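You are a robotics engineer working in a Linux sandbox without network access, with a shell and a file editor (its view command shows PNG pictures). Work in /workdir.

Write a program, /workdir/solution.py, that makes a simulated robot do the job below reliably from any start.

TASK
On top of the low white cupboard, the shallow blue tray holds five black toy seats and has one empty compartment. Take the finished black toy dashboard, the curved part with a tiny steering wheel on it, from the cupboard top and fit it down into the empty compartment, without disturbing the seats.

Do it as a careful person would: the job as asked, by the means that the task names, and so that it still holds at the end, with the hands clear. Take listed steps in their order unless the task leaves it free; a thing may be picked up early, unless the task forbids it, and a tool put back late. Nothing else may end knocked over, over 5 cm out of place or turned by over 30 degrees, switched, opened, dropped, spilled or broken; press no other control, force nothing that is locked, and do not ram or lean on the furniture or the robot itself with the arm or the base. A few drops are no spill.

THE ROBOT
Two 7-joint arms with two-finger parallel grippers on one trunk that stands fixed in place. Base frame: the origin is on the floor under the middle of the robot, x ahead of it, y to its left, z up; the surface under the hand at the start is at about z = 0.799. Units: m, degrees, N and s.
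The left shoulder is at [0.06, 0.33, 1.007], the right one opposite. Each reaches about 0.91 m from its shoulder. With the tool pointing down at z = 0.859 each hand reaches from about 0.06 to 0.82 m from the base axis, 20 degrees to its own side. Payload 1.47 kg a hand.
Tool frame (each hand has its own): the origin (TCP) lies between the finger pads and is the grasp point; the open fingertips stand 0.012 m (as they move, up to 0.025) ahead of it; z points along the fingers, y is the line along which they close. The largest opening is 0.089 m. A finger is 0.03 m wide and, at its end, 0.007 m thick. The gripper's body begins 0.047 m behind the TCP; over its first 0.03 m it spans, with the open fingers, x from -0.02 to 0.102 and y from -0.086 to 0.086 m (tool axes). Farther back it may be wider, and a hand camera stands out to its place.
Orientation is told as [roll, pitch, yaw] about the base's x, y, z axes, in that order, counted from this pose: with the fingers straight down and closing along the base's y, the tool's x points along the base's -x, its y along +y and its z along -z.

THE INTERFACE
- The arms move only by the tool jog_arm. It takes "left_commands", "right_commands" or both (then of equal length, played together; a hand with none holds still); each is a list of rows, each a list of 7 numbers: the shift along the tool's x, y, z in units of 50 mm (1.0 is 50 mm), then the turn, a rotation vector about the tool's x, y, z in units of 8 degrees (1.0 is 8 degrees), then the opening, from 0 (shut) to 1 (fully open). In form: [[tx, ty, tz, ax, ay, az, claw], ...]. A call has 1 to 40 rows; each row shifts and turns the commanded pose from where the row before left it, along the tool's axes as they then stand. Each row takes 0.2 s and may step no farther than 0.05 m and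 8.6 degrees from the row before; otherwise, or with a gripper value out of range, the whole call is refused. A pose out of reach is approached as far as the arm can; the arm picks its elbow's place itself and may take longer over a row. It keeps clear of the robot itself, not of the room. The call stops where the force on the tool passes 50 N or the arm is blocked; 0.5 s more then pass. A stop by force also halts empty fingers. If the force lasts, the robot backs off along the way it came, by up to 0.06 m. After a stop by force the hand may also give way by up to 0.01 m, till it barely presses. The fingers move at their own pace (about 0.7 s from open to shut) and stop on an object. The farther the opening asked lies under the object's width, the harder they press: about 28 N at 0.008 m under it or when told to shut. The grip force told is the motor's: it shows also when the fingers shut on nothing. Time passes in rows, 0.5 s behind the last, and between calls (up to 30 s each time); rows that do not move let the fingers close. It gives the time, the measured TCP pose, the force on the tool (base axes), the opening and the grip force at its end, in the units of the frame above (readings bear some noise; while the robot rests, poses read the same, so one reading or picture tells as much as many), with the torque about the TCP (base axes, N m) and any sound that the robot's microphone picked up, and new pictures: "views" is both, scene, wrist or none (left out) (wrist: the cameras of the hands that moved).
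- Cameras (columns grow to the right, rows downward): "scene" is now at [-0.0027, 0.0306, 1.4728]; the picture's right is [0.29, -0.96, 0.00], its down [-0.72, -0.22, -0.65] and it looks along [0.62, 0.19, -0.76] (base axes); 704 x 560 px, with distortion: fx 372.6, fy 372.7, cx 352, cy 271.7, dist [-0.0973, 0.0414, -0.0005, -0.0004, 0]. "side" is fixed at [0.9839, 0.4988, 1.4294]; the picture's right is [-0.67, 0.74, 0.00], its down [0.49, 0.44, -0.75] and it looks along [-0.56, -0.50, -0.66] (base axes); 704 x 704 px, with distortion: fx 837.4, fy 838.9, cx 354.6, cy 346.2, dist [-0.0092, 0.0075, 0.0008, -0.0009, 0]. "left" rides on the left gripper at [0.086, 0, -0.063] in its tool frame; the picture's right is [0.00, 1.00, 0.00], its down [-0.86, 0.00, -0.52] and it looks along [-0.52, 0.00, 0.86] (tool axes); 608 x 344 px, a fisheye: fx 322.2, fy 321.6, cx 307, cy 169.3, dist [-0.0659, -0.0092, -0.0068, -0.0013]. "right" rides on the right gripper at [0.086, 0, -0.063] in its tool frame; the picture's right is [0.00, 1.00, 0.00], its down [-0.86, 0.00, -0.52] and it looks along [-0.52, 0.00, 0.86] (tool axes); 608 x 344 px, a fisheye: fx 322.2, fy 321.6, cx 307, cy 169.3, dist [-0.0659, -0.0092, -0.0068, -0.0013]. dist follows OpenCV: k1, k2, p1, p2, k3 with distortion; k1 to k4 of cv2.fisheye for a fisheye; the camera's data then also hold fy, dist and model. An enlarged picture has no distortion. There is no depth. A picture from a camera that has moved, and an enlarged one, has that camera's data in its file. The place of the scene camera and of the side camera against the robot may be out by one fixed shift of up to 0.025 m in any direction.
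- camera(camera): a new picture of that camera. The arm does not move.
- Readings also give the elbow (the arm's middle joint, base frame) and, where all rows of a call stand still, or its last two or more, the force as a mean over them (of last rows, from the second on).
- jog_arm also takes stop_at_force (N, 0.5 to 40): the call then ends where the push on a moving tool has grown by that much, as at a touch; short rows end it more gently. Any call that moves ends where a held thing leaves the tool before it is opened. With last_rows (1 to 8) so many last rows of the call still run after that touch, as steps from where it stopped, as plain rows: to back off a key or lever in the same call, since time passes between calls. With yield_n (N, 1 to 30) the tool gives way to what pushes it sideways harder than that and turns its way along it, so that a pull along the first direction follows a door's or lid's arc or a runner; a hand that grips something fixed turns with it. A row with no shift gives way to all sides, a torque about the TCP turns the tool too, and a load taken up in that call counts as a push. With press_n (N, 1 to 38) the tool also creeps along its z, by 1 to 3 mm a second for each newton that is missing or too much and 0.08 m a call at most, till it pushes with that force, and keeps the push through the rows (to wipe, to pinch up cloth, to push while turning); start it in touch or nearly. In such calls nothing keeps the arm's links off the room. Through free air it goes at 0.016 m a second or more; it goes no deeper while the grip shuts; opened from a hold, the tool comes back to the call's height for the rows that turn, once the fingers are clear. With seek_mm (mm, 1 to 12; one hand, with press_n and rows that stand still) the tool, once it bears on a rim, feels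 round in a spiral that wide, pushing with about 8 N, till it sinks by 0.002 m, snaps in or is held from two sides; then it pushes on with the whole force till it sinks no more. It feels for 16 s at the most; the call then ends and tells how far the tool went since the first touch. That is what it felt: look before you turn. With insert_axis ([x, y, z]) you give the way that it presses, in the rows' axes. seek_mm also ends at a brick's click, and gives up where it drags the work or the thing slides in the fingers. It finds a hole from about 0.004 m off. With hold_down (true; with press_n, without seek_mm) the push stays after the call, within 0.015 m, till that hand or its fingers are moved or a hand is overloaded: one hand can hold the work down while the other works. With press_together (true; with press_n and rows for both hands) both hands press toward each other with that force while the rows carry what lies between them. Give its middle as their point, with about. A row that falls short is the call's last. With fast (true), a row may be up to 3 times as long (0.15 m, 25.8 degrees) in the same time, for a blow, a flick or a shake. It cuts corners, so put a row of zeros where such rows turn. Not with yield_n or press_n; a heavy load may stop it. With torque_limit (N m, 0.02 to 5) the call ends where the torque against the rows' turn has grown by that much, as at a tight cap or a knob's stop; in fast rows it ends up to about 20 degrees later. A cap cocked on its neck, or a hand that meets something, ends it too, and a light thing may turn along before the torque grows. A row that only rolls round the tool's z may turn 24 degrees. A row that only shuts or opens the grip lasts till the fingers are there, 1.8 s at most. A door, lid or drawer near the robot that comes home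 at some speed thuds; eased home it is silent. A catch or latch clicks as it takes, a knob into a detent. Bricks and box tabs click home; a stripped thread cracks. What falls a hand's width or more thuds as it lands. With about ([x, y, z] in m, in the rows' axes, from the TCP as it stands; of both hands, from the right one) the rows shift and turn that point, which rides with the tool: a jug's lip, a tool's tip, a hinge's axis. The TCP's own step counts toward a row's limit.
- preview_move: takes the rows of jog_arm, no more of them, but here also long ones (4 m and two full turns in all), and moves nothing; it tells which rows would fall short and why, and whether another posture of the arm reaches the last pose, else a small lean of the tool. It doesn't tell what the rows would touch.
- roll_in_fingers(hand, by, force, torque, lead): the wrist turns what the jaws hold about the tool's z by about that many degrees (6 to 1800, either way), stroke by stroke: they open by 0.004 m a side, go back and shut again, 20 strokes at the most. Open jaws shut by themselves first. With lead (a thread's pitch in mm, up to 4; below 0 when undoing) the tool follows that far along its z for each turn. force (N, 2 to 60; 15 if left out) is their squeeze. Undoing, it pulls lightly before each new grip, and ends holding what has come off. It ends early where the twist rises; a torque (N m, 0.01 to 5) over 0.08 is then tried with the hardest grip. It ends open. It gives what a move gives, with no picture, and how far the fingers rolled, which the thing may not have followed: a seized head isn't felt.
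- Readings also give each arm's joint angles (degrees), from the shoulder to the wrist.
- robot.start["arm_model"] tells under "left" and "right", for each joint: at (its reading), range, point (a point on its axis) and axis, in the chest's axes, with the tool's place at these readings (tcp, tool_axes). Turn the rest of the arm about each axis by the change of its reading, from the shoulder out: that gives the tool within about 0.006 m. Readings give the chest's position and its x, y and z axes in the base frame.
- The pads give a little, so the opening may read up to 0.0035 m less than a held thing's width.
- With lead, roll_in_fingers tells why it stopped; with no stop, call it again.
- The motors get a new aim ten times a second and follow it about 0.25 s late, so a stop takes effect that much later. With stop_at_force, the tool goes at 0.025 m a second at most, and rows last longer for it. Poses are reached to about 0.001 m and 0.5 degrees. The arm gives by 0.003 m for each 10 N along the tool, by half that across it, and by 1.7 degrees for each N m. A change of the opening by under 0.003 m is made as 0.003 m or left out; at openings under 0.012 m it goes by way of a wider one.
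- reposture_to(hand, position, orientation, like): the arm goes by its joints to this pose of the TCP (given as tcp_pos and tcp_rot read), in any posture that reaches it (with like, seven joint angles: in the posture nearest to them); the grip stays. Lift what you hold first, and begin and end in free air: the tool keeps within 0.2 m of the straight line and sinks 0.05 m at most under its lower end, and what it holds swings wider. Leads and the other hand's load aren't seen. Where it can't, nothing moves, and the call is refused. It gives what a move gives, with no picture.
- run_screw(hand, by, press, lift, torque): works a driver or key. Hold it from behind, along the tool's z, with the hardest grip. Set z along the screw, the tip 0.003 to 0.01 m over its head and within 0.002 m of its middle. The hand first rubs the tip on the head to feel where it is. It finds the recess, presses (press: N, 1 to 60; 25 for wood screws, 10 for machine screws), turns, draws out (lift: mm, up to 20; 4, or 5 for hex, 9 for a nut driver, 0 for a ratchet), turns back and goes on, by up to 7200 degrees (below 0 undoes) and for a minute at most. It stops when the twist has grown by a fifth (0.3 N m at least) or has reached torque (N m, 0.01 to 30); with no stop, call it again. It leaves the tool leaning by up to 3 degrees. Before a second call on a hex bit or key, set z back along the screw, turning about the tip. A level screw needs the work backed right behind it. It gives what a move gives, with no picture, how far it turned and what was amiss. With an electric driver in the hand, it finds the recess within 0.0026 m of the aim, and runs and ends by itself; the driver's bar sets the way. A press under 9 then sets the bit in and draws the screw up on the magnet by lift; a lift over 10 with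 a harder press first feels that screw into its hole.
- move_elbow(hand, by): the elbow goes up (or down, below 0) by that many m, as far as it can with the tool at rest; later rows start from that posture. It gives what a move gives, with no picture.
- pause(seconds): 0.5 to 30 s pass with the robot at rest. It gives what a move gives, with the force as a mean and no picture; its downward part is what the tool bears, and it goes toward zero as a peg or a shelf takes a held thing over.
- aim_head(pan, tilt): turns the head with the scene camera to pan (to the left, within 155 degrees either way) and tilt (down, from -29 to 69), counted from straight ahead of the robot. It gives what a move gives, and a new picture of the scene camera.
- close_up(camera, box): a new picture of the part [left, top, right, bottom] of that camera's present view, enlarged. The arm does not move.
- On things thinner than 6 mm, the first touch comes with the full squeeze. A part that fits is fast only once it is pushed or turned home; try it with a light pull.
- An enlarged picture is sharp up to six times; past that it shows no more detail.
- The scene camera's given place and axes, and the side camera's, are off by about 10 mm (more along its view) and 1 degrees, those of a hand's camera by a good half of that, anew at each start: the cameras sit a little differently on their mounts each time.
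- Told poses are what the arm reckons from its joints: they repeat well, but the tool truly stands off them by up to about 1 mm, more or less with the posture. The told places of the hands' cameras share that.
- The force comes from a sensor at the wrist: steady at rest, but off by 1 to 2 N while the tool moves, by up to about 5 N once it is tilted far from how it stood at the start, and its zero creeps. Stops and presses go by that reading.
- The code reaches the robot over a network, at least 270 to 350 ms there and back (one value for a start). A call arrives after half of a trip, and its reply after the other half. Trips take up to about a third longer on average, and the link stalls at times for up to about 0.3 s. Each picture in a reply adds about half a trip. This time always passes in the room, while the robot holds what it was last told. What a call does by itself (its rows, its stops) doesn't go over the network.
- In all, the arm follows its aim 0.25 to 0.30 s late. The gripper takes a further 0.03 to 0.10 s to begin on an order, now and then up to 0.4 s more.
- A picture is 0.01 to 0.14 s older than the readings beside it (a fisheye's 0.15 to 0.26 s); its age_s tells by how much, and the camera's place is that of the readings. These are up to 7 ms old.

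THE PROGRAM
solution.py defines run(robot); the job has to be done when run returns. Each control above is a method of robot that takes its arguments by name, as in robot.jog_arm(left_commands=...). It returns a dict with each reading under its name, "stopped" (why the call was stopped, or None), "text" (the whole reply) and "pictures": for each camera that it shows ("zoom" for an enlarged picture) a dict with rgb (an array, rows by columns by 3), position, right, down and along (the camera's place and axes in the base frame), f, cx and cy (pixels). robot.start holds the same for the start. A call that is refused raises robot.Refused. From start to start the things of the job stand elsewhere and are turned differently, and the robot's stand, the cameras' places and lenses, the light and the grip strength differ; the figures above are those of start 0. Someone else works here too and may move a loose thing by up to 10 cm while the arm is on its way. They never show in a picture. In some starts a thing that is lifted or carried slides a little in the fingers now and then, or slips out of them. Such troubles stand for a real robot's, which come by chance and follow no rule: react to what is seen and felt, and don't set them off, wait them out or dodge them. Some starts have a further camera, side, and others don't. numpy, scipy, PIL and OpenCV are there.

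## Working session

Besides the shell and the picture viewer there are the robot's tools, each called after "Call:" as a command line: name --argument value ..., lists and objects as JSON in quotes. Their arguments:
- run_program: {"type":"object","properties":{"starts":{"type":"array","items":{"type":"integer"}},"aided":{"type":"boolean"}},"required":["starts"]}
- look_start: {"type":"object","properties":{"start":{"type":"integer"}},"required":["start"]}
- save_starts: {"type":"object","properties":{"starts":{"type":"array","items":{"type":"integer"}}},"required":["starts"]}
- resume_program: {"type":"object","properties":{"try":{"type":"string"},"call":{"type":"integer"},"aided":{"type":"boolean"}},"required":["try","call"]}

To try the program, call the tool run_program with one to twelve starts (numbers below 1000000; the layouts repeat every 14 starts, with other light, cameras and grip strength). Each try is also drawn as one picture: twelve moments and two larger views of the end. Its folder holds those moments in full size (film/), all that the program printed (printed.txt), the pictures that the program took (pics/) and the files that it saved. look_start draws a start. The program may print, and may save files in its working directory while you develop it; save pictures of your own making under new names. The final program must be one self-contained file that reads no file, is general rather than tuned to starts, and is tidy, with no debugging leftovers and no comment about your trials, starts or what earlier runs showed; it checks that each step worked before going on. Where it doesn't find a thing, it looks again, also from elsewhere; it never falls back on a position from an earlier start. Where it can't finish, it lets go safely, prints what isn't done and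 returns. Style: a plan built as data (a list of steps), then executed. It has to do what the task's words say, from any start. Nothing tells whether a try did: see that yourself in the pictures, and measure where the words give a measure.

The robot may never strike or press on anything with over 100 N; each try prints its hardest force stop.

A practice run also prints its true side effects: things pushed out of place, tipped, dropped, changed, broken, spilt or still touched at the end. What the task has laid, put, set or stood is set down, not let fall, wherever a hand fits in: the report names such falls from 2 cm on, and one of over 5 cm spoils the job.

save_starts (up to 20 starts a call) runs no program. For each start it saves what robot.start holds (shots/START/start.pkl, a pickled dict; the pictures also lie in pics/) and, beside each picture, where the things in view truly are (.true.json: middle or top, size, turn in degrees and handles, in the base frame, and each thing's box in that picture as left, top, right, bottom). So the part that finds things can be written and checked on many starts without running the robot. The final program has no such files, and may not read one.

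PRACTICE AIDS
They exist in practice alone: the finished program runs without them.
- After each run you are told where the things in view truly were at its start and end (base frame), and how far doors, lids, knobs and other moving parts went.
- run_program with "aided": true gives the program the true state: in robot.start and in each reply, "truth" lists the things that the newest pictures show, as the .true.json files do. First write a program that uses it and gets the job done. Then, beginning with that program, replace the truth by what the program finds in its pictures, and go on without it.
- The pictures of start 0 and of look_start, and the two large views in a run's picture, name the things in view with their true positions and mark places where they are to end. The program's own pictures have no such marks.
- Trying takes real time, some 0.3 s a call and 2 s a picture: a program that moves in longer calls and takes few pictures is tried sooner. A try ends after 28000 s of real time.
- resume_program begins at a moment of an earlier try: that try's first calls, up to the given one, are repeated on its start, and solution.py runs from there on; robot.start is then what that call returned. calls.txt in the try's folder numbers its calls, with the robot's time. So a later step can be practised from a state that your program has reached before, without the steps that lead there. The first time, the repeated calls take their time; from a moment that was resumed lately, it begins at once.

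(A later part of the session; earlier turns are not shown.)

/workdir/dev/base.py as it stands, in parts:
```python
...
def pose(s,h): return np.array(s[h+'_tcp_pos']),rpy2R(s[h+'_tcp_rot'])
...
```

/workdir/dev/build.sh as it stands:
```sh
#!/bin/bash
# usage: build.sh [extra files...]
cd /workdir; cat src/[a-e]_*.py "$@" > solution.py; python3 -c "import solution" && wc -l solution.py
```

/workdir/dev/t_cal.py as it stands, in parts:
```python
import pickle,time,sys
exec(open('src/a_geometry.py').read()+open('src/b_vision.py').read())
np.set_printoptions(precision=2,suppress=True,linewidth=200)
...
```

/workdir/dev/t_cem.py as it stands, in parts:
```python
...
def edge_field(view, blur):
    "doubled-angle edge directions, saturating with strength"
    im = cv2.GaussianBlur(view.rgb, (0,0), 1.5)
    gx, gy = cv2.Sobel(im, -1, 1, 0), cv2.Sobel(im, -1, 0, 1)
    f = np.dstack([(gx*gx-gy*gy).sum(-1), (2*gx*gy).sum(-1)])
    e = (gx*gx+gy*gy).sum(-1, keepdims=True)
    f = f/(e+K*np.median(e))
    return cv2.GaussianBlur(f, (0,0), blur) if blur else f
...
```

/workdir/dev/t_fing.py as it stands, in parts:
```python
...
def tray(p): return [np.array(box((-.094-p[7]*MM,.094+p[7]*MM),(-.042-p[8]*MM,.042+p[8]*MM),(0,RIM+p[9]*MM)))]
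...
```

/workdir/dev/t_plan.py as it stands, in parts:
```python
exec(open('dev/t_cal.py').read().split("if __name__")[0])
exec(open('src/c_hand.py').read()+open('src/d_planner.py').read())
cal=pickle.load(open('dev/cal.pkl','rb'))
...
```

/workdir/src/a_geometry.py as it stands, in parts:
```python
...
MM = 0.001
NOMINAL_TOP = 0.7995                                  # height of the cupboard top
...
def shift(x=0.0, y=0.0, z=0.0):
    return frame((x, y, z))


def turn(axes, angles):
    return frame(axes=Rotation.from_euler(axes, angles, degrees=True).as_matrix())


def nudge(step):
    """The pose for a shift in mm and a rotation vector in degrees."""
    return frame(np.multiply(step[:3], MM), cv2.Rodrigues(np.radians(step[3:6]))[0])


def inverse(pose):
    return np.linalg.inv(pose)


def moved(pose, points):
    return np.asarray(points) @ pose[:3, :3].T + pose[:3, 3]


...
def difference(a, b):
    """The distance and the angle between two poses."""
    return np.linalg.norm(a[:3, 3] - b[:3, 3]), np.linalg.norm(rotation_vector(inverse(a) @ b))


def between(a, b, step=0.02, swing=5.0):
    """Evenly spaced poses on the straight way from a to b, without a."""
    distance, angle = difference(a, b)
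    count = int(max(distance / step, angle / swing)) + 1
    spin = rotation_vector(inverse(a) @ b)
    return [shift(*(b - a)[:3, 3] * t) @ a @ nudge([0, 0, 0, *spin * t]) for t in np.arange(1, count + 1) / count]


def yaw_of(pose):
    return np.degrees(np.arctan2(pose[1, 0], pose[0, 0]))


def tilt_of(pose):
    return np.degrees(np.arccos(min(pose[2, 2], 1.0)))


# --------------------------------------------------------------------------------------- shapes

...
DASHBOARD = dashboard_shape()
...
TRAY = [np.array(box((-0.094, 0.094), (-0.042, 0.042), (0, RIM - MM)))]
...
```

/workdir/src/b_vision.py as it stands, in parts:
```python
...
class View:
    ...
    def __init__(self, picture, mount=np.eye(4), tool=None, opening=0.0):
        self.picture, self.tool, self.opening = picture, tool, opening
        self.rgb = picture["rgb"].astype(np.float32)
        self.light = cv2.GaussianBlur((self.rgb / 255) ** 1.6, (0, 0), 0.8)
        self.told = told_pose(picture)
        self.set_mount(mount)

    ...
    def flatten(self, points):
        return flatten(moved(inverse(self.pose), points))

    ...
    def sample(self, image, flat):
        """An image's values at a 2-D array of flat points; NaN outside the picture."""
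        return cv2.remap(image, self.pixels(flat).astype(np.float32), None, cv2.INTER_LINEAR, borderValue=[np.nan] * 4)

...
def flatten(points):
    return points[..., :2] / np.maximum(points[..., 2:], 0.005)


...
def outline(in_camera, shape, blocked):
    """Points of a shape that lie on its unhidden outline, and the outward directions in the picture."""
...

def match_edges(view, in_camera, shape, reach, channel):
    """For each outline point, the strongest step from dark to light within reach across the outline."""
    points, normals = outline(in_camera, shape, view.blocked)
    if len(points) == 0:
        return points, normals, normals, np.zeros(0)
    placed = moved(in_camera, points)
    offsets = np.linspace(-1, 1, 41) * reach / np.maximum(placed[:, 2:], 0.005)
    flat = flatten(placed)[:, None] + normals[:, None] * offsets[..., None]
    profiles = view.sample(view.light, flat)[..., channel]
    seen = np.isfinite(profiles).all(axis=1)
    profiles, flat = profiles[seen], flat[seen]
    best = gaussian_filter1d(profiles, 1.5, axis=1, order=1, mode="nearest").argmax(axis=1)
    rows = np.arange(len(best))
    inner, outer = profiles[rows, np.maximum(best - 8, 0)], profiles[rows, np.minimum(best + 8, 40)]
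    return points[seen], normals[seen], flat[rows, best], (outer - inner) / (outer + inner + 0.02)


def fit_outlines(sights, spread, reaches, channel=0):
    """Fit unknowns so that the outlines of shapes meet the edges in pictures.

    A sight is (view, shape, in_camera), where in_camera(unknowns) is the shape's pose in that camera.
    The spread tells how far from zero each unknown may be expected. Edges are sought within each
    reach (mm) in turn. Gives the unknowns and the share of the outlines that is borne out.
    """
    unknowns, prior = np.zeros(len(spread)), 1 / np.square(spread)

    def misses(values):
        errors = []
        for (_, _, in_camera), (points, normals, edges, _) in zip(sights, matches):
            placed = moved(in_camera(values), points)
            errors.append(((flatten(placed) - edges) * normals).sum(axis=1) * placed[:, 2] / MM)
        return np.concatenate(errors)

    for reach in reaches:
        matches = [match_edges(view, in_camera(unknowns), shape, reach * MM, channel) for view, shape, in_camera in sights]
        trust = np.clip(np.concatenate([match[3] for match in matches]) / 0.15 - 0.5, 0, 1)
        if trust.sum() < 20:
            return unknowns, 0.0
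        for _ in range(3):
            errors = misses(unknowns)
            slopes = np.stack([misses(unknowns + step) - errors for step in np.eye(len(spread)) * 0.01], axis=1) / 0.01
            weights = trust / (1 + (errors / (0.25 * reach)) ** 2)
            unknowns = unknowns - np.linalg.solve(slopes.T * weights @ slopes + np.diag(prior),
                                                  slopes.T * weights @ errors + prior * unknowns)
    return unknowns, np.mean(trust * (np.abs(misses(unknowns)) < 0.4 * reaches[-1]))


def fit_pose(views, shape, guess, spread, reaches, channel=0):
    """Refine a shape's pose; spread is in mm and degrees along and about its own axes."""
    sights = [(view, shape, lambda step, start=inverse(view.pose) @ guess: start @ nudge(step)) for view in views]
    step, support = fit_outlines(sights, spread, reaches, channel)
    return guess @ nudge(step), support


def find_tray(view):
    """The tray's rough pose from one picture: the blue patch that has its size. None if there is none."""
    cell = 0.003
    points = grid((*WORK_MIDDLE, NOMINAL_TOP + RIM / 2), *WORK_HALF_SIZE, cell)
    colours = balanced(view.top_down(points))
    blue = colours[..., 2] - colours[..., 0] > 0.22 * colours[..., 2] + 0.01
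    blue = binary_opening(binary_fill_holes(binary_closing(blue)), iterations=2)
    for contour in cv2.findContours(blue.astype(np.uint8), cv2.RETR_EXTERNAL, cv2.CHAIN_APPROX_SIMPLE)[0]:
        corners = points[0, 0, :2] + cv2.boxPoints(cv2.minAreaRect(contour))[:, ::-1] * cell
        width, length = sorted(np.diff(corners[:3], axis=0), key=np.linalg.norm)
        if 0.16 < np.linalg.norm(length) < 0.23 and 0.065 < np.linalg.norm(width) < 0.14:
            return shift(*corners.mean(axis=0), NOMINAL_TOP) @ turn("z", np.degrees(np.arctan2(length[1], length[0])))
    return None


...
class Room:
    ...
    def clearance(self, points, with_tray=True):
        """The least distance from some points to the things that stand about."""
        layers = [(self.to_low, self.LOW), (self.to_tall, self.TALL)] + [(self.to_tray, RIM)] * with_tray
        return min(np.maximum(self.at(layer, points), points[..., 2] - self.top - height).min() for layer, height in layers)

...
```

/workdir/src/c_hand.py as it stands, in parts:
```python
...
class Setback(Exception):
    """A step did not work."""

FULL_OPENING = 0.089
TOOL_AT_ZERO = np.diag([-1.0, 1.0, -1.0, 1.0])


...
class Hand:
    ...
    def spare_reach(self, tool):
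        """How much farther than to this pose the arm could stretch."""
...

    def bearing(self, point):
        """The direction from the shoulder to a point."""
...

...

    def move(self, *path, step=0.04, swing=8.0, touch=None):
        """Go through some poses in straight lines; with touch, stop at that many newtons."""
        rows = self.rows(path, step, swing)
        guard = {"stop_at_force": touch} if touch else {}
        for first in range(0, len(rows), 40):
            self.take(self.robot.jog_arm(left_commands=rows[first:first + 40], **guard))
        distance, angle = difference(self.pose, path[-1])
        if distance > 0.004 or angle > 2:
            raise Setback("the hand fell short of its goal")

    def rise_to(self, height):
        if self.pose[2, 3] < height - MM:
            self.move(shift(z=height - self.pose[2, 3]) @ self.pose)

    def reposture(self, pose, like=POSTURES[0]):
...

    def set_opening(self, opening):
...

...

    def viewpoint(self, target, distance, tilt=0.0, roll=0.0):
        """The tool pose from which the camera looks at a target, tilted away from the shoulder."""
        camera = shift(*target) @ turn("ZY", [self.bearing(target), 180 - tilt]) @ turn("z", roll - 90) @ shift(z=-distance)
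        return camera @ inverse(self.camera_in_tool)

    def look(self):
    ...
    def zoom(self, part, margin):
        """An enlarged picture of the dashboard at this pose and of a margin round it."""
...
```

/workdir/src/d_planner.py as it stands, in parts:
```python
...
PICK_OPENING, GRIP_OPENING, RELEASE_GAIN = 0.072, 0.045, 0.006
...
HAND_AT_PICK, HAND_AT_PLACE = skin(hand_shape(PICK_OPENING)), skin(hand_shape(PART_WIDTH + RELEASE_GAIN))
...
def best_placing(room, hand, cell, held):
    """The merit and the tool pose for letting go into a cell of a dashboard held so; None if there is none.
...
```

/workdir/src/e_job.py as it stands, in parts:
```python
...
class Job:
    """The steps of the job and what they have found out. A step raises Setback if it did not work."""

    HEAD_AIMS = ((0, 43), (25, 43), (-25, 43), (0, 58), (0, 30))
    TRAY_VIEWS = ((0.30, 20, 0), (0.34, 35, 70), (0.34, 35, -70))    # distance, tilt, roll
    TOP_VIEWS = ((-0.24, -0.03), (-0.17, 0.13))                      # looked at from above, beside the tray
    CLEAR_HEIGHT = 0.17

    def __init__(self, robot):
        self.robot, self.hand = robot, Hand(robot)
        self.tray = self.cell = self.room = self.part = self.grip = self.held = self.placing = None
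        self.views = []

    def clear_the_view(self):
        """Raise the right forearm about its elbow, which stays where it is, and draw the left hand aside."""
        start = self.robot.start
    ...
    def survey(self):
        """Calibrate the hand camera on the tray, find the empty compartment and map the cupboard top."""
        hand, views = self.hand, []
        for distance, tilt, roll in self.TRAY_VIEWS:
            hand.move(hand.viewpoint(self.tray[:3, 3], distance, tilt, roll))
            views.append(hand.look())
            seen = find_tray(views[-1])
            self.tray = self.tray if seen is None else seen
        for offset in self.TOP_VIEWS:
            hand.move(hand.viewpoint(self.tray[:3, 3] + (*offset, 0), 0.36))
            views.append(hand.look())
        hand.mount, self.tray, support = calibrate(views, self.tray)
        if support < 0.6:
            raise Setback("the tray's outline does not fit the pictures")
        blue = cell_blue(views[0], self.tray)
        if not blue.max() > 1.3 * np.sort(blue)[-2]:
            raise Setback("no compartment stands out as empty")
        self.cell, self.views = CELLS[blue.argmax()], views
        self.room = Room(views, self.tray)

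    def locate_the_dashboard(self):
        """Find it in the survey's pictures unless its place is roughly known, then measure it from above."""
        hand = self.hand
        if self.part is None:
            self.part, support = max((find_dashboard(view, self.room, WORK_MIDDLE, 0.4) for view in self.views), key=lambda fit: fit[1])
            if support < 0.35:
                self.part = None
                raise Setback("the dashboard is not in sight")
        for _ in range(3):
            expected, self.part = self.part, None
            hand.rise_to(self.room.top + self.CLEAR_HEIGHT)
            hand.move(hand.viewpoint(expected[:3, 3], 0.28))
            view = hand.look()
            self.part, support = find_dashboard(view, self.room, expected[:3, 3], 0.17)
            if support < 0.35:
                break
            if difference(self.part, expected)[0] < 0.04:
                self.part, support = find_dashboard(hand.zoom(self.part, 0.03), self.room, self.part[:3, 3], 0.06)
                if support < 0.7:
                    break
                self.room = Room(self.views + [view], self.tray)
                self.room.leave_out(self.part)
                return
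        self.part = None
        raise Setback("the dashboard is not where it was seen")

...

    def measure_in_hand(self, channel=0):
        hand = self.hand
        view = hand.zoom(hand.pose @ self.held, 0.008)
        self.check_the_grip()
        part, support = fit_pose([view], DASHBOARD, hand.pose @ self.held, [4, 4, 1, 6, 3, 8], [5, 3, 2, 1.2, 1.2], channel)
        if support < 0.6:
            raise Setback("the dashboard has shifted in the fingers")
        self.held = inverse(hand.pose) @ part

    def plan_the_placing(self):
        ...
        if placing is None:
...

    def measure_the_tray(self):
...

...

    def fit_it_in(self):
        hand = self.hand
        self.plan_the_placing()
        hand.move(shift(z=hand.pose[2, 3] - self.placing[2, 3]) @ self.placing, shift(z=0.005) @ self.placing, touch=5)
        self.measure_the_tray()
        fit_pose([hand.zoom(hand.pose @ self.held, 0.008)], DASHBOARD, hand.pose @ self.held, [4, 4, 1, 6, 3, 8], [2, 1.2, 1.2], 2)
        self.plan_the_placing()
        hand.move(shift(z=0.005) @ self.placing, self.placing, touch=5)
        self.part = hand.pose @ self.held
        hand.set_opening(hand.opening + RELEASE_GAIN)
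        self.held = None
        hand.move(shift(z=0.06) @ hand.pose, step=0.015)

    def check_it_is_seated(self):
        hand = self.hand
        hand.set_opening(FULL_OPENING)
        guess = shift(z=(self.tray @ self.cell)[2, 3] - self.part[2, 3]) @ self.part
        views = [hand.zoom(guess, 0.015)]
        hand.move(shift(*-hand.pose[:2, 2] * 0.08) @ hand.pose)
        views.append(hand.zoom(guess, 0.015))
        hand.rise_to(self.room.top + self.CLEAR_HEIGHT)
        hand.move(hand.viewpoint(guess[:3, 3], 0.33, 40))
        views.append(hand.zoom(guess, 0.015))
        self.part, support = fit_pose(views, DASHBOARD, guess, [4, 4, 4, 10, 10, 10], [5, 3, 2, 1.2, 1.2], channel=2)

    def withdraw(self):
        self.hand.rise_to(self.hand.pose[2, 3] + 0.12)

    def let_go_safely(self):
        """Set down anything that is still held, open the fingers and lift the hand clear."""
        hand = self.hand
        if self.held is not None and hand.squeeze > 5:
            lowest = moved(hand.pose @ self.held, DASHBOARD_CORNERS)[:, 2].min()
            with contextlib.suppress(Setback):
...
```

```bash
cd /workdir && mkdir -p keep/v2 && cp src/*.py keep/v2/ && python3 - <<'E'
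import re
def sub(f,a,b):
    s=open(f).read(); assert s.count(a)==1,(f,a,s.count(a)); open(f,'w').write(s.replace(a,b))
A,B,C,D,E='src/a_geometry.py','src/b_vision.py','src/c_hand.py','src/d_planner.py','src/e_job.py'
sub(A,'''def yaw_of(pose):
    return np.degrees(np.arctan2(pose[1, 0], pose[0, 0]))


def tilt_of(pose):
    return np.degrees(np.arccos(min(pose[2, 2], 1.0)))


''','')
sub(A,'''def between(a, b''','''def near(a, b, distance, angle):
    return all(np.less(difference(a, b), (distance, angle)))


def between(a, b''')
# vision: no channel argument; faint-edge fit
s=open(B).read()
s=s.replace(', reach, channel):',', reach):').replace('view.sample(view.light, flat)[..., channel]','view.sample(view.light, flat)')
s=s.replace('spread, reaches, channel=0)','spread, reaches)').replace('reach * MM, channel)','reach * MM)').replace('spread, reaches, channel)','spread, reaches)')
s=s.replace("cv2.GaussianBlur((self.rgb / 255) ** 1.6, (0, 0), 0.8)","cv2.GaussianBlur((self.rgb[..., 0] / 255) ** 1.6, (0, 0), 0.8)")
s=s.replace('''def find_tray(view):''','''def edge_field(view):
    """At each pixel the direction of the edge there, with its angle doubled so that its sense does not matter."""
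    smooth = cv2.GaussianBlur(view.rgb, (0, 0), 1.5)
    across, down = cv2.Sobel(smooth, -1, 1, 0), cv2.Sobel(smooth, -1, 0, 1)
    energy = (across ** 2 + down ** 2).sum(axis=-1, keepdims=True)
    return np.dstack([(across ** 2 - down ** 2).sum(axis=-1), (2 * across * down).sum(axis=-1)]) / (energy + 3 * np.median(energy) + 1)


def fit_faint(views, guess, spread):
    """The dashboard's pose and support before the shaded tray, where its edges are faint and of either sense.

    Poses are drawn at random, ever closer round the best so far, and scored by the edges under their outlines.
    """
    random, fields, best = np.random.default_rng(0), [edge_field(view) for view in views], np.zeros((1, 6))
    for blur, size in ((4.5, 1), (4.5, 1), (3, 0.6), (3, 0.4), (1.5, 0.3), (1.5, 0.2), (0.5, 0.1), (0.5, 0.06)):
        steps = np.vstack([best, random.choice(best, 1500) + random.normal(size=(1500, 6)) * spread * size])
        turns, support = Rotation.from_rotvec(steps[:, 3:], degrees=True).as_matrix(), 0
        for view, field in zip(views, fields):
            in_camera = inverse(view.pose) @ guess
            points, normals = outline(in_camera @ nudge(best[0]), DASHBOARD, view.blocked)
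            flat = flatten(moved(in_camera, points @ turns.transpose(0, 2, 1) + steps[:, None, :3] * MM))
            seen = np.nan_to_num(view.sample(cv2.GaussianBlur(field, (0, 0), blur), flat))
            wanted = np.c_[normals[:, 0] ** 2 - normals[:, 1] ** 2, 2 * normals[:, 0] * normals[:, 1]]
            support = support + (seen * wanted).sum(axis=-1).mean(axis=-1) / len(views)
        order = np.argsort(0.01 * np.square(steps / spread).mean(axis=1) - support)
        best = steps[order[:30]]
    return guess @ nudge(best[0]), support[order[0]]


def find_tray(view):''')
open(B,'w').write(s)
sub(C,'''    def move(self, *path, step=0.04, swing=8.0, touch=None):
        """Go through some poses in straight lines; with touch, stop at that many newtons."""
''','''    def jog(self, path, step=0.04, swing=8.0, touch=None):
        """Go through some poses in straight lines; with touch, stop at that many newtons."""
''')
sub(C,'''        distance, angle = difference(self.pose, path[-1])
        if distance > 0.004 or angle > 2:
            raise Setback("the hand fell short of its goal")

    def rise_to(self, height):
        if self.pose[2, 3] < height - MM:
            self.move(shift(z=height - self.pose[2, 3]) @ self.pose)
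''','''
    def move(self, *path, **manner):
        self.jog(path, **manner)
        if not near(self.pose, path[-1], 0.004, 2):
            raise Setback("the hand fell short of its goal")

    def rise_to(self, height):
        if self.pose[2, 3] < height - MM:
            self.jog([shift(z=height - self.pose[2, 3]) @ self.pose])
''')
sub(C,'''    def viewpoint(self, target, distance, tilt=0.0, roll=0.0):
        """The tool pose from which the camera looks at a target, tilted away from the shoulder."""
        camera = shift(*target) @ turn("ZY", [self.bearing(target), 180 - tilt]) @ turn("z", roll - 90) @ shift(z=-distance)
        return camera @ inverse(self.camera_in_tool)
''','''    def aim(self, target, distance, tilt=0.0, roll=0.0):
        """Point the camera roughly at a target, tilted away from the shoulder, changing posture if need be."""
        camera = shift(*target) @ turn("ZY", [self.bearing(target), 180 - tilt]) @ turn("z", roll - 90) @ shift(z=-distance)
        goal = camera @ inverse(self.camera_in_tool)
        self.rise_to(NOMINAL_TOP + CLEAR_HEIGHT)
        self.jog([goal])
        if not near(self.pose, goal, 0.03, 12):
            self.rise_to(goal[2, 3] + 0.05)
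            self.reposture(shift(z=0.05) @ goal)
            self.jog([goal])
''')
sub(C,'FULL_OPENING = 0.089\n','FULL_OPENING = 0.089\nCLEAR_HEIGHT = 0.17  # above the cupboard top; from there up the hand is clear of all things\n')
s=open(E).read()
s=s.replace('    CLEAR_HEIGHT = 0.17\n','').replace('self.CLEAR_HEIGHT','CLEAR_HEIGHT')
s=s.replace('hand.move(hand.viewpoint(self.tray[:3, 3], distance, tilt, roll))','hand.aim(self.tray[:3, 3], distance, tilt, roll)')
s=s.replace('hand.move(hand.viewpoint(self.tray[:3, 3] + (*offset, 0), 0.36))','hand.aim(self.tray[:3, 3] + (*offset, 0), 0.36)')
s=s.replace('''            hand.rise_to(self.room.top + CLEAR_HEIGHT)
            hand.move(hand.viewpoint(expected[:3, 3], 0.28))
''','''            hand.aim(expected[:3, 3], 0.28)
''')
s=s.replace('def measure_in_hand(self, channel=0)','def measure_in_hand(self)').replace('1.2, 1.2], channel)','1.2, 1.2])')
a=s.index('    def fit_it_in(self):'); b=s.index('    def withdraw(self):')
s=s[:a]+'''    def fit_it_in(self):
        """Bring it to the mouth of the compartment, and let go once it is seen to be in line with it."""
        hand, hover = self.hand, shift(z=0.005)
        self.plan_the_placing()
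        hand.move(shift(z=hand.pose[2, 3] - self.placing[2, 3]) @ self.placing, hover @ self.placing, touch=5)
        self.measure_the_tray()
        for _ in range(3):
            self.plan_the_placing()
            hand.move(hover @ self.placing, self.placing, touch=5)
            expected = hand.pose @ self.held
            self.part, support = fit_faint([hand.zoom(expected, 0.008)], expected, [2, 2, 0.5, 2, 2, 4])
            if support < 0.35:
                break
            if near(self.part, expected, 0.001, 3):
                hand.set_opening(hand.opening + RELEASE_GAIN)
                self.held = None
                hand.move(shift(z=0.06) @ hand.pose, step=0.015)
                return
            self.held = inverse(hand.pose) @ self.part
            hand.move(hover @ hand.pose)
        raise Setback("the dashboard keeps shifting in the fingers")

    def check_it_is_seated(self):
        hand = self.hand
        hand.set_opening(FULL_OPENING)
        guess = shift(z=(self.tray @ self.cell)[2, 3] - self.part[2, 3]) @ self.part
        views = []
        for distance, tilt in ((0.28, 0), (0.33, 40)):
            hand.aim(guess[:3, 3], distance, tilt)
            views.append(hand.zoom(guess, 0.03))
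        self.part, support = fit_faint(views, guess, [2, 3, 3, 6, 6, 5])

'''+s[b:]
open(E,'w').write(s)
E
cat > dev/hook.py <<'E'


# ---- development hook (not part of the final program)
import pickle, time, traceback
np.set_printoptions(precision=1, suppress=True, linewidth=220)
LOG = open('log.txt', 'w'); FITS = []; STATE = dict(truth={}, job=None, step='')
def log(*a): print(*a, file=LOG, flush=True)
def fmt(p): return f"{p[:3,3]*1e3} {Rotation.from_matrix(p[:3,:3]).as_euler('xyz',degrees=True)}"
def true_part():
    d = STATE['truth'].get('finished toy dashboard')
    return None if d is None else (d['centre'], d['yaw'], d['tilt'])
class Spy:
    def __init__(s, r): s.r = r; s.start = r.start; s.Refused = r.Refused; s.note(r.start)
    def note(s, o):
        for t in o.get('truth', []) or []: STATE['truth'][t['name']] = t
    def __getattr__(s, name):
        def call(**kw):
            o = getattr(s.r, name)(**kw); s.note(o)
            if name == 'preview_move': log('  preview', o['text'][:300].replace('\n', ' '))
            elif name in ('jog_arm', 'reposture_to'):
                log(f"  {name[:3]} t={o['clock']} n={len(kw.get('left_commands', []))} {np.array(o['left_tcp_pos'])*1e3} q={np.round(o['left_joint angles']).astype(int)} e={np.round(np.array(o['left_elbow'])*1e3).astype(int)} w={o['left_gripper_width']*1e3:.1f} g={o['left_gripper_force']} F={o['left_force']}", o['stopped'] or '', *[l for l in o['text'].split('\n') if 'sound' in l.lower() or 'heard' in l.lower()])
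            return o
        return call
def _pack(v): return (v.picture, inverse(v.told)@v.pose, v.tool, v.opening)
def _note(views, tray, guess, p, s, faint=False):
    log(f"  fit {'tray' if tray else 'faint' if faint else 'part'} s={s:.2f} {fmt(p)} d={fmt(inverse(guess)@p)}", '' if tray else true_part())
    FITS.append(dict(step=STATE['step'], views=[_pack(v) for v in views], tray=tray, guess=guess, pose=p, support=s, truth=true_part(), traypose=STATE['job'].tray, cell=STATE['job'].cell))
_fit_pose, _fit_faint = fit_pose, fit_faint
def fit_pose(views, shape, guess, spread, reaches):
    p, s = _fit_pose(views, shape, guess, spread, reaches)
    if views[0].picture.get('model') != 'fisheye' or shape is TRAY: _note(views, shape is TRAY, guess, p, s)
    return p, s
def fit_faint(views, guess, spread):
    p, s = _fit_faint(views, guess, spread); _note(views, False, guess, p, s, True)
    return p, s
_best_grip = best_grip
def best_grip(room, hand, part, cell):
    t = time.time(); g = _best_grip(room, hand, part, cell)
    if g is not None:
        pl = best_placing(room, hand, cell, inverse(g))[1]
        log(f"  grip head={np.degrees(np.arctan2(g[1,2],g[0,2])):.0f} pitch={np.degrees(np.arccos(-g[2,2])):.0f} pickhead={np.degrees(np.arctan2((part@g)[1,2],(part@g)[0,2])):.0f} clear={room.clearance(moved(part@g,HAND_AT_PICK))*1e3:.1f} reach={hand.spare_reach(part@g)*1e3:.0f} | placehead={np.degrees(np.arctan2(pl[1,2],pl[0,2])):.0f} clear={room.clearance(moved(pl,HAND_AT_PLACE),False)*1e3:.1f} reach={hand.spare_reach(pl)*1e3:.0f} cpu={time.time()-t:.1f}")
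    return g
def wrap(f):
    def g(job):
        STATE['job'] = job; STATE['step'] = f.__name__; log(f.__name__)
        try: getattr(job, f.__name__)()
        except Setback as e: log('  SETBACK', e); raise
    g.__name__ = f.__name__; g.__doc__ = f.__doc__
    return g
_w = {}
PLAN = [tuple(_w.setdefault(f, wrap(f)) if callable(f) else f for f in s) for s in PLAN]
_run = run
def run(robot):
    try: _run(Spy(robot))
    except Exception: log(traceback.format_exc()); raise
    finally:
        j = STATE['job']
        pickle.dump(dict(fits=FITS, views=[_pack(v) for v in j.views], tray=j.tray, cell=j.cell), open('fits.pkl', 'wb'))
def next_case(name, cases):
    "each try takes the next case of a list"
    import os
    for i in range(1000):
        try: os.close(os.open(f'/workdir/dev/cases/{name}_{i}', os.O_CREAT | os.O_EXCL)); return cases[i % len(cases)]
        except FileExistsError: pass
E
mkdir -p dev/cases; chmod 777 dev/cases
cat > dev/x_drop.py <<'E'

# ---- experiment: let go off the mark, to see how the part comes to lie
CASES=[(0,3,0),(0,-3,0),(0,5,0),(0,-6,0),(5,0,0),(-5,0,0),(-9,0,4),(-14,0,8),(-19,0,10),(-24,0,10),(-30,0,10),(-37,0,10)]
def _drop(self):
    hand=self.hand
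    st=hand.robot.start
    try: case=next_case('drop',CASES)
    except Exception as e: log('nocounter',e); case=CASES[int(abs(sum(st['left_tcp_pos']))*1e4)%len(CASES)]
    log('CASE',case); print('CASE',case)
    self.plan_the_placing()
    hover=shift(z=.005)
    hand.move(shift(z=hand.pose[2, 3] - self.placing[2, 3]) @ self.placing, hover @ self.placing, touch=5)
    self.measure_the_tray(); self.plan_the_placing()
    fwd=np.r_[self.placing[:2,2],0];fwd/=np.linalg.norm(fwd);side=np.cross([0,0,1],fwd)
    goal=shift(*(fwd*case[0]+side*case[1]+np.array([0,0,case[2]]))*MM)@self.placing
    hand.move(hover@goal,goal,touch=5)
    self.part=hand.pose@self.placing@inverse(self.placing)@self.held
    hand.set_opening(hand.opening + RELEASE_GAIN); self.held=None
    hand.move(shift(z=0.06) @ hand.pose, step=0.015)
Job.fit_it_in=_drop
E
dev/build.sh dev/hook.py dev/x_drop.py; rm -f log.txt
```

```text
986 solution.py
```

Call:
run_program --starts '[36,37,38,39,40,41,42,43,44,45,46,47]' --aided true

```text
start 36: the program ran to its end; ended at 76 s after 43 calls; force stops 0; side effects: none; picture: runs/012_start36/film.png
truly, at the start (base frame, m): finished toy dashboard middle [0.732, 0.072, 0.804], turned -110.0 degrees; front right cell of the blue packing tray top [0.789, 0.013, 0.802], turned -90.0 degrees; parts bin middle [0.79, -0.25, 0.862], turned -93.0 degrees
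truly, at the end (base frame, m): finished toy dashboard middle [0.789, 0.017, 0.811], turned -90.0 degrees; front right cell of the blue packing tray top [0.789, 0.013, 0.802], turned -90.0 degrees; toy rear seat middle [0.79, 0.079, 0.809], turned -90.0 degrees; toy rear seat middle [0.79, 0.141, 0.809], turned -90.0 degrees; blue packing tray middle [0.81, 0.075, 0.808], turned -90.0 degrees; toy rear seat middle [0.831, 0.079, 0.809], turned -90.0 degrees; toy rear seat middle [0.831, 0.141, 0.809], turned -90.0 degrees; toy rear seat middle [0.831, 0.017, 0.809], turned -90.0 degrees; yellow weighing dish middle [0.7, 0.335, 0.81], turned -86.0 degrees; tape dispenser middle [0.89, 0.27, 0.836], turned -80.0 degrees; parts bin middle [0.79, -0.25, 0.862], turned -93.0 degrees
truly, parts that move: left supply cupboard door turns from 0 (shut) to 108 (open) degrees: 0 at the start, 0 to 0 on the way, 0 at the end
CASE (0, 3, 0)
The dashboard lies in the compartment.

start 37: the program ran to its end; ended at 76 s after 43 calls; force stops 0; side effects: none; picture: runs/012_start37/film.png
truly, at the start (base frame, m): finished toy dashboard middle [0.619, 0.207, 0.804], turned 82.0 degrees; front right cell of the blue packing tray top [0.781, -0.002, 0.802], turned -90.0 degrees; yellow weighing dish middle [0.692, 0.32, 0.81], turned -86.0 degrees; parts bin middle [0.69, -0.2, 0.862], turned -93.0 degrees; toy rear seat middle [0.782, 0.126, 0.809], turned -90.0 degrees
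truly, at the end (base frame, m): finished toy dashboard middle [0.782, 0.003, 0.809], turned 90.0 degrees; front right cell of the blue packing tray top [0.782, -0.003, 0.802], turned -90.0 degrees; toy rear seat middle [0.782, 0.063, 0.809], turned -90.0 degrees; toy rear seat middle [0.782, 0.125, 0.809], turned -90.0 degrees; blue packing tray middle [0.802, 0.059, 0.808], turned -90.0 degrees; toy rear seat middle [0.823, 0.063, 0.809], turned -90.0 degrees; toy rear seat middle [0.823, 0.125, 0.809], turned -90.0 degrees; toy rear seat middle [0.823, 0.001, 0.809], turned -90.0 degrees; parts bin middle [0.69, -0.2, 0.862], turned -93.0 degrees; yellow weighing dish middle [0.692, 0.32, 0.81], turned -86.0 degrees; tape dispenser middle [0.79, 0.32, 0.836], turned -80.0 degrees
truly, parts that move: left supply cupboard door turns from 0 (shut) to 108 (open) degrees: 0 at the start, 0 to 0 on the way, 0 at the end
CASE (0, 5, 0)
The dashboard lies in the compartment.

start 38: the program ran to its end; ended at 86 s after 43 calls; force stops 0; side effects: none; picture: runs/012_start38/film.png
truly, at the start (base frame, m): finished toy dashboard middle [0.58, 0.162, 0.804], turned -64.0 degrees; front right cell of the blue packing tray top [0.829, -0.002, 0.802], turned -90.0 degrees; parts bin middle [0.74, -0.2, 0.862], turned -93.0 degrees; yellow weighing dish middle [0.74, 0.32, 0.81], turned -86.0 degrees
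truly, at the end (base frame, m): finished toy dashboard middle [0.769, -0.021, 0.806], turned -56.0 degrees; front right cell of the blue packing tray top [0.829, -0.002, 0.802], turned -90.0 degrees; toy rear seat middle [0.83, 0.064, 0.809], turned -90.0 degrees; toy rear seat middle [0.83, 0.126, 0.809], turned -90.0 degrees; blue packing tray middle [0.85, 0.06, 0.808], turned -90.0 degrees; toy rear seat middle [0.871, 0.064, 0.809], turned -90.0 degrees; toy rear seat middle [0.871, 0.126, 0.809], turned -90.0 degrees; toy rear seat middle [0.871, 0.002, 0.809], turned -90.0 degrees; parts bin middle [0.74, -0.2, 0.862], turned -93.0 degrees; yellow weighing dish middle [0.74, 0.32, 0.81], turned -86.0 degrees; tape dispenser middle [0.84, 0.32, 0.836], turned -80.0 degrees
truly, parts that move: left supply cupboard door turns from 0 (shut) to 108 (open) degrees: 0 at the start, 0 to 0 on the way, 0 at the end
CASE (-24, 0, 10)
The dashboard lies in the compartment.

start 39: the program ran to its end; ended at 78 s after 43 calls; force stops 0; side effects: none; picture: runs/012_start39/film.png
truly, at the start (base frame, m): finished toy dashboard middle [0.545, 0.099, 0.804], turned -118.0 degrees; front right cell of the blue packing tray top [0.752, -0.052, 0.802], turned -90.0 degrees; parts bin middle [0.69, -0.25, 0.862], turned -93.0 degrees; toy rear seat middle [0.753, 0.014, 0.809], turned -90.0 degrees; yellow weighing dish middle [0.663, 0.27, 0.81], turned -86.0 degrees; toy rear seat middle [0.794, -0.048, 0.809], turned -90.0 degrees
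truly, at the end (base frame, m): finished toy dashboard middle [0.758, -0.053, 0.811], turned -91.0 degrees; front right cell of the blue packing tray top [0.753, -0.053, 0.802], turned -90.0 degrees; toy rear seat middle [0.754, 0.014, 0.809], turned -90.0 degrees; toy rear seat middle [0.753, 0.076, 0.809], turned -90.0 degrees; blue packing tray middle [0.774, 0.01, 0.808], turned -90.0 degrees; toy rear seat middle [0.795, 0.014, 0.809], turned -90.0 degrees; toy rear seat middle [0.795, 0.076, 0.809], turned -90.0 degrees; toy rear seat middle [0.795, -0.048, 0.809], turned -90.0 degrees; yellow weighing dish middle [0.663, 0.27, 0.81], turned -86.0 degrees; parts bin middle [0.69, -0.25, 0.862], turned -93.0 degrees; tape dispenser middle [0.79, 0.27, 0.836], turned -80.0 degrees
truly, parts that move: left supply cupboard door turns from 0 (shut) to 108 (open) degrees: 0 at the start, 0 to 0 on the way, 0 at the end
CASE (5, 0, 0)
The dashboard lies in the compartment.

start 40: the program ran to its end; ended at 81 s after 43 calls; force stops 0; side effects: none; picture: runs/012_start40/film.png
truly, at the start (base frame, m): finished toy dashboard middle [0.599, 0.048, 0.804], turned 86.0 degrees; front right cell of the blue packing tray top [0.693, -0.002, 0.802], turned -90.0 degrees; yellow weighing dish middle [0.604, 0.32, 0.81], turned -86.0 degrees; toy rear seat middle [0.694, 0.126, 0.809], turned -90.0 degrees; toy rear seat middle [0.694, 0.064, 0.809], turned -90.0 degrees; toy rear seat middle [0.735, 0.126, 0.809], turned -90.0 degrees; blue packing tray middle [0.714, 0.06, 0.808], turned -90.0 degrees; toy rear seat middle [0.735, 0.064, 0.809], turned -90.0 degrees
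truly, at the end (base frame, m): finished toy dashboard middle [0.678, -0.002, 0.812], turned 89.0 degrees; front right cell of the blue packing tray top [0.693, -0.002, 0.802], turned -90.0 degrees; toy rear seat middle [0.694, 0.064, 0.809], turned -90.0 degrees; toy rear seat middle [0.694, 0.126, 0.809], turned -90.0 degrees; blue packing tray middle [0.714, 0.06, 0.808], turned -90.0 degrees; toy rear seat middle [0.735, 0.064, 0.809], turned -90.0 degrees; toy rear seat middle [0.735, 0.126, 0.809], turned -90.0 degrees; toy rear seat middle [0.735, 0.002, 0.809], turned -90.0 degrees; yellow weighing dish middle [0.604, 0.32, 0.81], turned -86.0 degrees; parts bin middle [0.74, -0.2, 0.862], turned -93.0 degrees
truly, parts that move: left supply cupboard door turns from 0 (shut) to 108 (open) degrees: 0 at the start, 0 to 0 on the way, 0 at the end; right supply cupboard door turns from 0 (shut) to 108 (open) degrees: 0 at the start, 0 to 0 on the way, 0 at the end
CASE (-19, 0, 10)
The dashboard lies in the compartment.

start 41: the program ran to its end; ended at 135 s after 74 calls; force stops 0; side effects: none; picture: runs/012_start41/film.png
truly, at the start (base frame, m): finished toy dashboard middle [0.569, -0.008, 0.804], turned -40.0 degrees; front right cell of the blue packing tray top [0.739, -0.052, 0.802], turned -90.0 degrees; yellow weighing dish middle [0.65, 0.27, 0.81], turned -86.0 degrees; toy rear seat middle [0.74, 0.076, 0.809], turned -90.0 degrees; toy rear seat middle [0.74, 0.014, 0.809], turned -90.0 degrees; toy rear seat middle [0.781, 0.076, 0.809], turned -90.0 degrees; blue packing tray middle [0.76, 0.01, 0.808], turned -90.0 degrees; toy rear seat middle [0.781, 0.014, 0.809], turned -90.0 degrees; toy rear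 seat middle [0.781, -0.048, 0.809], turned -90.0 degrees
truly, at the end (base frame, m): finished toy dashboard middle [0.734, -0.048, 0.812], turned 78.0 degrees; front right cell of the blue packing tray top [0.74, -0.052, 0.802], turned -90.0 degrees; toy rear seat middle [0.74, 0.014, 0.809], turned -90.0 degrees; toy rear seat middle [0.74, 0.076, 0.809], turned -90.0 degrees; blue packing tray middle [0.76, 0.01, 0.808], turned -90.0 degrees; toy rear seat middle [0.781, 0.014, 0.809], turned -90.0 degrees; toy rear seat middle [0.781, 0.076, 0.809], turned -90.0 degrees; toy rear seat middle [0.781, -0.048, 0.809], turned -90.0 degrees; yellow weighing dish middle [0.65, 0.27, 0.81], turned -86.0 degrees; parts bin middle [0.765, -0.212, 0.862], turned -94.0 degrees
truly, parts that move: right supply cupboard door turns from 0 (shut) to 108 (open) degrees: 0 at the start, 0 to 0 on the way, 0 at the end
carry_it: the arm stopped: stopped in row 21 (left hand): the held thing left the tool; the commanded pose is now the measured one
reach_for_it: no grip keeps clear of the things around
CASE (-5, 0, 0)
The dashboard lies in the compartment.

start 42: the program ran to its end; ended at 80 s after 43 calls; force stops 0; side effects: none; picture: runs/012_start42/film.png
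truly, at the start (base frame, m): finished toy dashboard middle [0.665, 0.235, 0.804], turned 151.0 degrees; front right cell of the blue packing tray top [0.74, -0.002, 0.802], turned -90.0 degrees; parts bin middle [0.69, -0.2, 0.862], turned -93.0 degrees; yellow weighing dish middle [0.651, 0.32, 0.81], turned -86.0 degrees; toy rear seat middle [0.741, 0.064, 0.809], turned -90.0 degrees; toy rear seat middle [0.782, 0.002, 0.809], turned -90.0 degrees; blue packing tray middle [0.761, 0.06, 0.808], turned -90.0 degrees
truly, at the end (base frame, m): finished toy dashboard middle [0.728, -0.003, 0.812], turned 91.0 degrees; front right cell of the blue packing tray top [0.74, -0.002, 0.802], turned -90.0 degrees; toy rear seat middle [0.741, 0.064, 0.809], turned -90.0 degrees; toy rear seat middle [0.741, 0.126, 0.809], turned -90.0 degrees; blue packing tray middle [0.761, 0.06, 0.808], turned -90.0 degrees; toy rear seat middle [0.782, 0.064, 0.809], turned -90.0 degrees; toy rear seat middle [0.782, 0.126, 0.809], turned -90.0 degrees; toy rear seat middle [0.782, 0.002, 0.809], turned -90.0 degrees; yellow weighing dish middle [0.651, 0.32, 0.81], turned -86.0 degrees; parts bin middle [0.69, -0.2, 0.862], turned -93.0 degrees; tape dispenser middle [0.79, 0.32, 0.836], turned -80.0 degrees
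truly, parts that move: left supply cupboard door turns from 0 (shut) to 108 (open) degrees: 0 at the start, 0 to 0 on the way, 0 at the end
CASE (-9, 0, 4)
The dashboard lies in the compartment.

start 43: the program ran to its end; ended at 78 s after 43 calls; force stops 0; side effects: none; picture: runs/012_start43/film.png
truly, at the start (base frame, m): finished toy dashboard middle [0.59, -0.034, 0.804], turned 4.0 degrees; front right cell of the blue packing tray top [0.739, -0.067, 0.802], turned -90.0 degrees; yellow weighing dish middle [0.65, 0.255, 0.81], turned -86.0 degrees; toy rear seat middle [0.74, 0.061, 0.809], turned -90.0 degrees; toy rear seat middle [0.74, -0.001, 0.809], turned -90.0 degrees; toy rear seat middle [0.781, 0.061, 0.809], turned -90.0 degrees; blue packing tray middle [0.76, -0.005, 0.808], turned -90.0 degrees; toy rear seat middle [0.781, -0.001, 0.809], turned -90.0 degrees; parts bin middle [0.74, -0.2, 0.862], turned -93.0 degrees
truly, at the end (base frame, m): finished toy dashboard middle [0.734, -0.062, 0.812], turned 84.0 degrees; front right cell of the blue packing tray top [0.739, -0.067, 0.802], turned -90.0 degrees; toy rear seat middle [0.74, 0.061, 0.809], turned -90.0 degrees; toy rear seat middle [0.74, -0.001, 0.809], turned -90.0 degrees; blue packing tray middle [0.76, -0.005, 0.808], turned -90.0 degrees; toy rear seat middle [0.781, 0.061, 0.809], turned -90.0 degrees; toy rear seat middle [0.781, -0.001, 0.809], turned -90.0 degrees; toy rear seat middle [0.781, -0.063, 0.809], turned -90.0 degrees; yellow weighing dish middle [0.65, 0.255, 0.81], turned -86.0 degrees; parts bin middle [0.74, -0.2, 0.862], turned -93.0 degrees
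truly, parts that move: right supply cupboard door turns from 0 (shut) to 108 (open) degrees: 0 at the start, 0 to 0 on the way, 0 at the end
CASE (-14, 0, 8)
The dashboard lies in the compartment.

start 44: the program ran to its end; ended at 77 s after 43 calls; force stops 0; side effects: none; picture: runs/012_start44/film.png
truly, at the start (base frame, m): finished toy dashboard middle [0.533, 0.043, 0.804], turned -55.0 degrees; front right cell of the blue packing tray top [0.689, -0.037, 0.802], turned -90.0 degrees; parts bin middle [0.69, -0.2, 0.862], turned -93.0 degrees; yellow weighing dish middle [0.6, 0.285, 0.81], turned -86.0 degrees; toy rear seat middle [0.69, 0.029, 0.809], turned -90.0 degrees; toy rear seat middle [0.731, -0.033, 0.809], turned -90.0 degrees; blue packing tray middle [0.71, 0.025, 0.808], turned -90.0 degrees
truly, at the end (base frame, m): finished toy dashboard middle [0.688, -0.047, 0.812], turned -102.0 degrees; front right cell of the blue packing tray top [0.689, -0.037, 0.802], turned -90.0 degrees; toy rear seat middle [0.69, 0.029, 0.809], turned -90.0 degrees; toy rear seat middle [0.69, 0.091, 0.809], turned -90.0 degrees; blue packing tray middle [0.71, 0.025, 0.808], turned -90.0 degrees; toy rear seat middle [0.731, 0.029, 0.809], turned -90.0 degrees; toy rear seat middle [0.731, 0.091, 0.809], turned -90.0 degrees; toy rear seat middle [0.731, -0.033, 0.809], turned -90.0 degrees; yellow weighing dish middle [0.6, 0.285, 0.81], turned -86.0 degrees; parts bin middle [0.69, -0.2, 0.862], turned -93.0 degrees
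truly, parts that move: right supply cupboard door turns from 0 (shut) to 108 (open) degrees: 0 at the start, 0 to 0 on the way, 0 at the end; left supply cupboard door turns from 0 (shut) to 108 (open) degrees: 0 at the start, 0 to 0 on the way, 0 at the end
CASE (0, -6, 0)
The dashboard lies in the compartment.

start 45: the program ran to its end; ended at 100 s after 52 calls; force stops 0; side effects: none; picture: runs/012_start45/film.png
truly, at the start (base frame, m): finished toy dashboard middle [0.574, 0.229, 0.804], turned 111.0 degrees; front right cell of the blue packing tray top [0.739, -0.01, 0.802], turned -90.0 degrees; yellow weighing dish middle [0.65, 0.312, 0.81], turned -86.0 degrees; lot card middle [0.56, 0.61, 0.761], turned -94.0 degrees; toy rear seat middle [0.74, 0.118, 0.809], turned -90.0 degrees; tape dispenser middle [0.84, 0.27, 0.836], turned -80.0 degrees; toy rear seat middle [0.781, 0.118, 0.809], turned -90.0 degrees; toy rear seat middle [0.74, 0.056, 0.809], turned -90.0 degrees; blue packing tray middle [0.76, 0.052, 0.808], turned -90.0 degrees; toy rear seat middle [0.781, 0.056, 0.809], turned -90.0 degrees
truly, at the end (base frame, m): finished toy dashboard middle [0.574, 0.229, 0.804], turned 111.0 degrees; front right cell of the blue packing tray top [0.739, -0.01, 0.802], turned -90.0 degrees; fume fan plug middle [0.705, 0.562, 0.835], turned 180.0 degrees; fume fan vanes middle [0.828, 0.757, 1.025], turned to 0.0 degrees (shut 0.0, open 180.0); fume fan middle [0.847, 0.721, 0.959], turned -152.0 degrees; fume fan cord middle [0.785, 0.599, 0.768]; yellow weighing dish middle [0.65, 0.312, 0.81], turned -86.0 degrees; tape dispenser middle [0.84, 0.27, 0.836], turned -80.0 degrees; lot card middle [0.56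, 0.61, 0.761], turned -94.0 degrees; fume fan speed dial middle [0.815, 0.782, 0.807], turned to 0.0 degrees (shut 0.0, open 120.0)
truly, parts that move: fume fan vanes turns from 0 (shut) to 180 (open) degrees: 0 at the start, 0 to 0 on the way, 0 at the end; fume fan speed dial turns from 0 (shut) to 120 (open) degrees: 0 at the start, 0 to 0 on the way, 0 at the end
survey: the tray's outline does not fit the pictures
survey: the tray's outline does not fit the pictures
survey: the tray's outline does not fit the pictures
survey: the tray's outline does not fit the pictures
Not done: survey, locate_the_dashboard, reach_for_it, take_it, carry_it, fit_it_in, check_it_is_seated, withdraw

start 46: the program ran to its end; ended at 79 s after 43 calls; force stops 0; side effects: none; picture: runs/012_start46/film.png
truly, at the start (base frame, m): finished toy dashboard middle [0.584, 0.19, 0.804], turned 52.0 degrees; front right cell of the blue packing tray top [0.689, 0.064, 0.802], turned -90.0 degrees; yellow weighing dish middle [0.6, 0.386, 0.81], turned -86.0 degrees; toy rear seat middle [0.69, 0.192, 0.809], turned -90.0 degrees; toy rear seat middle [0.69, 0.13, 0.809], turned -90.0 degrees; parts bin middle [0.69, -0.2, 0.862], turned -93.0 degrees; blue packing tray middle [0.71, 0.126, 0.808], turned -90.0 degrees; toy rear seat middle [0.731, 0.192, 0.809], turned -90.0 degrees; toy rear seat middle [0.731, 0.13, 0.809], turned -90.0 degrees
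truly, at the end (base frame, m): finished toy dashboard middle [0.689, 0.059, 0.811], turned 87.0 degrees; front right cell of the blue packing tray top [0.689, 0.063, 0.802], turned -90.0 degrees; toy rear seat middle [0.69, 0.13, 0.809], turned -90.0 degrees; toy rear seat middle [0.69, 0.192, 0.809], turned -90.0 degrees; blue packing tray middle [0.71, 0.125, 0.808], turned -90.0 degrees; toy rear seat middle [0.731, 0.13, 0.809], turned -90.0 degrees; toy rear seat middle [0.731, 0.192, 0.809], turned -90.0 degrees; toy rear seat middle [0.731, 0.068, 0.809], turned -90.0 degrees; yellow weighing dish middle [0.6, 0.386, 0.81], turned -86.0 degrees; tape dispenser middle [0.79, 0.32, 0.836], turned -80.0 degrees; parts bin middle [0.69, -0.2, 0.862], turned -93.0 degrees
truly, parts that move: left supply cupboard door turns from 0 (shut) to 108 (open) degrees: 0 at the start, 0 to 0 on the way, 0 at the end
CASE (0, -3, 0)
The dashboard lies in the compartment.

start 47: the program ran to its end; ended at 130 s after 69 calls; force stops 0; side effects: none; picture: runs/012_start47/film.png
truly, at the start (base frame, m): finished toy dashboard middle [0.54, 0.052, 0.804], turned -167.0 degrees; front right cell of the blue packing tray top [0.689, -0.042, 0.802], turned -90.0 degrees; parts bin middle [0.69, -0.2, 0.862], turned -93.0 degrees; yellow weighing dish middle [0.6, 0.28, 0.81], turned -86.0 degrees; toy rear seat middle [0.69, 0.086, 0.809], turned -90.0 degrees; toy rear seat middle [0.731, -0.038, 0.809], turned -90.0 degrees; toy rear seat middle [0.69, 0.024, 0.809], turned -90.0 degrees; blue packing tray middle [0.71, 0.02, 0.808], turned -90.0 degrees; toy rear seat middle [0.731, 0.086, 0.809], turned -90.0 degrees
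truly, at the end (base frame, m): finished toy dashboard middle [0.667, -0.035, 0.812], turned -92.0 degrees; front right cell of the blue packing tray top [0.689, -0.042, 0.802], turned -90.0 degrees; toy rear seat middle [0.69, 0.086, 0.809], turned -90.0 degrees; toy rear seat middle [0.69, 0.024, 0.809], turned -90.0 degrees; blue packing tray middle [0.71, 0.02, 0.808], turned -90.0 degrees; toy rear seat middle [0.731, 0.086, 0.809], turned -90.0 degrees; toy rear seat middle [0.731, 0.024, 0.809], turned -90.0 degrees; yellow weighing dish middle [0.6, 0.28, 0.81], turned -86.0 degrees; toy rear seat middle [0.731, -0.038, 0.809], turned -90.0 degrees; parts bin middle [0.69, -0.2, 0.862], turned -93.0 degrees
truly, parts that move: left supply cupboard door turns from 0 (shut) to 108 (open) degrees: 0 at the start, 0 to 0 on the way, 0 at the end; right supply cupboard door turns from 0 (shut) to 108 (open) degrees: 0 at the start, 0 to 0 on the way, 0 at the end
reach_for_it: no grip keeps clear of the things around
reach_for_it: no grip keeps clear of the things around
CASE (-30, 0, 10)
The dashboard lies in the compartment.
```

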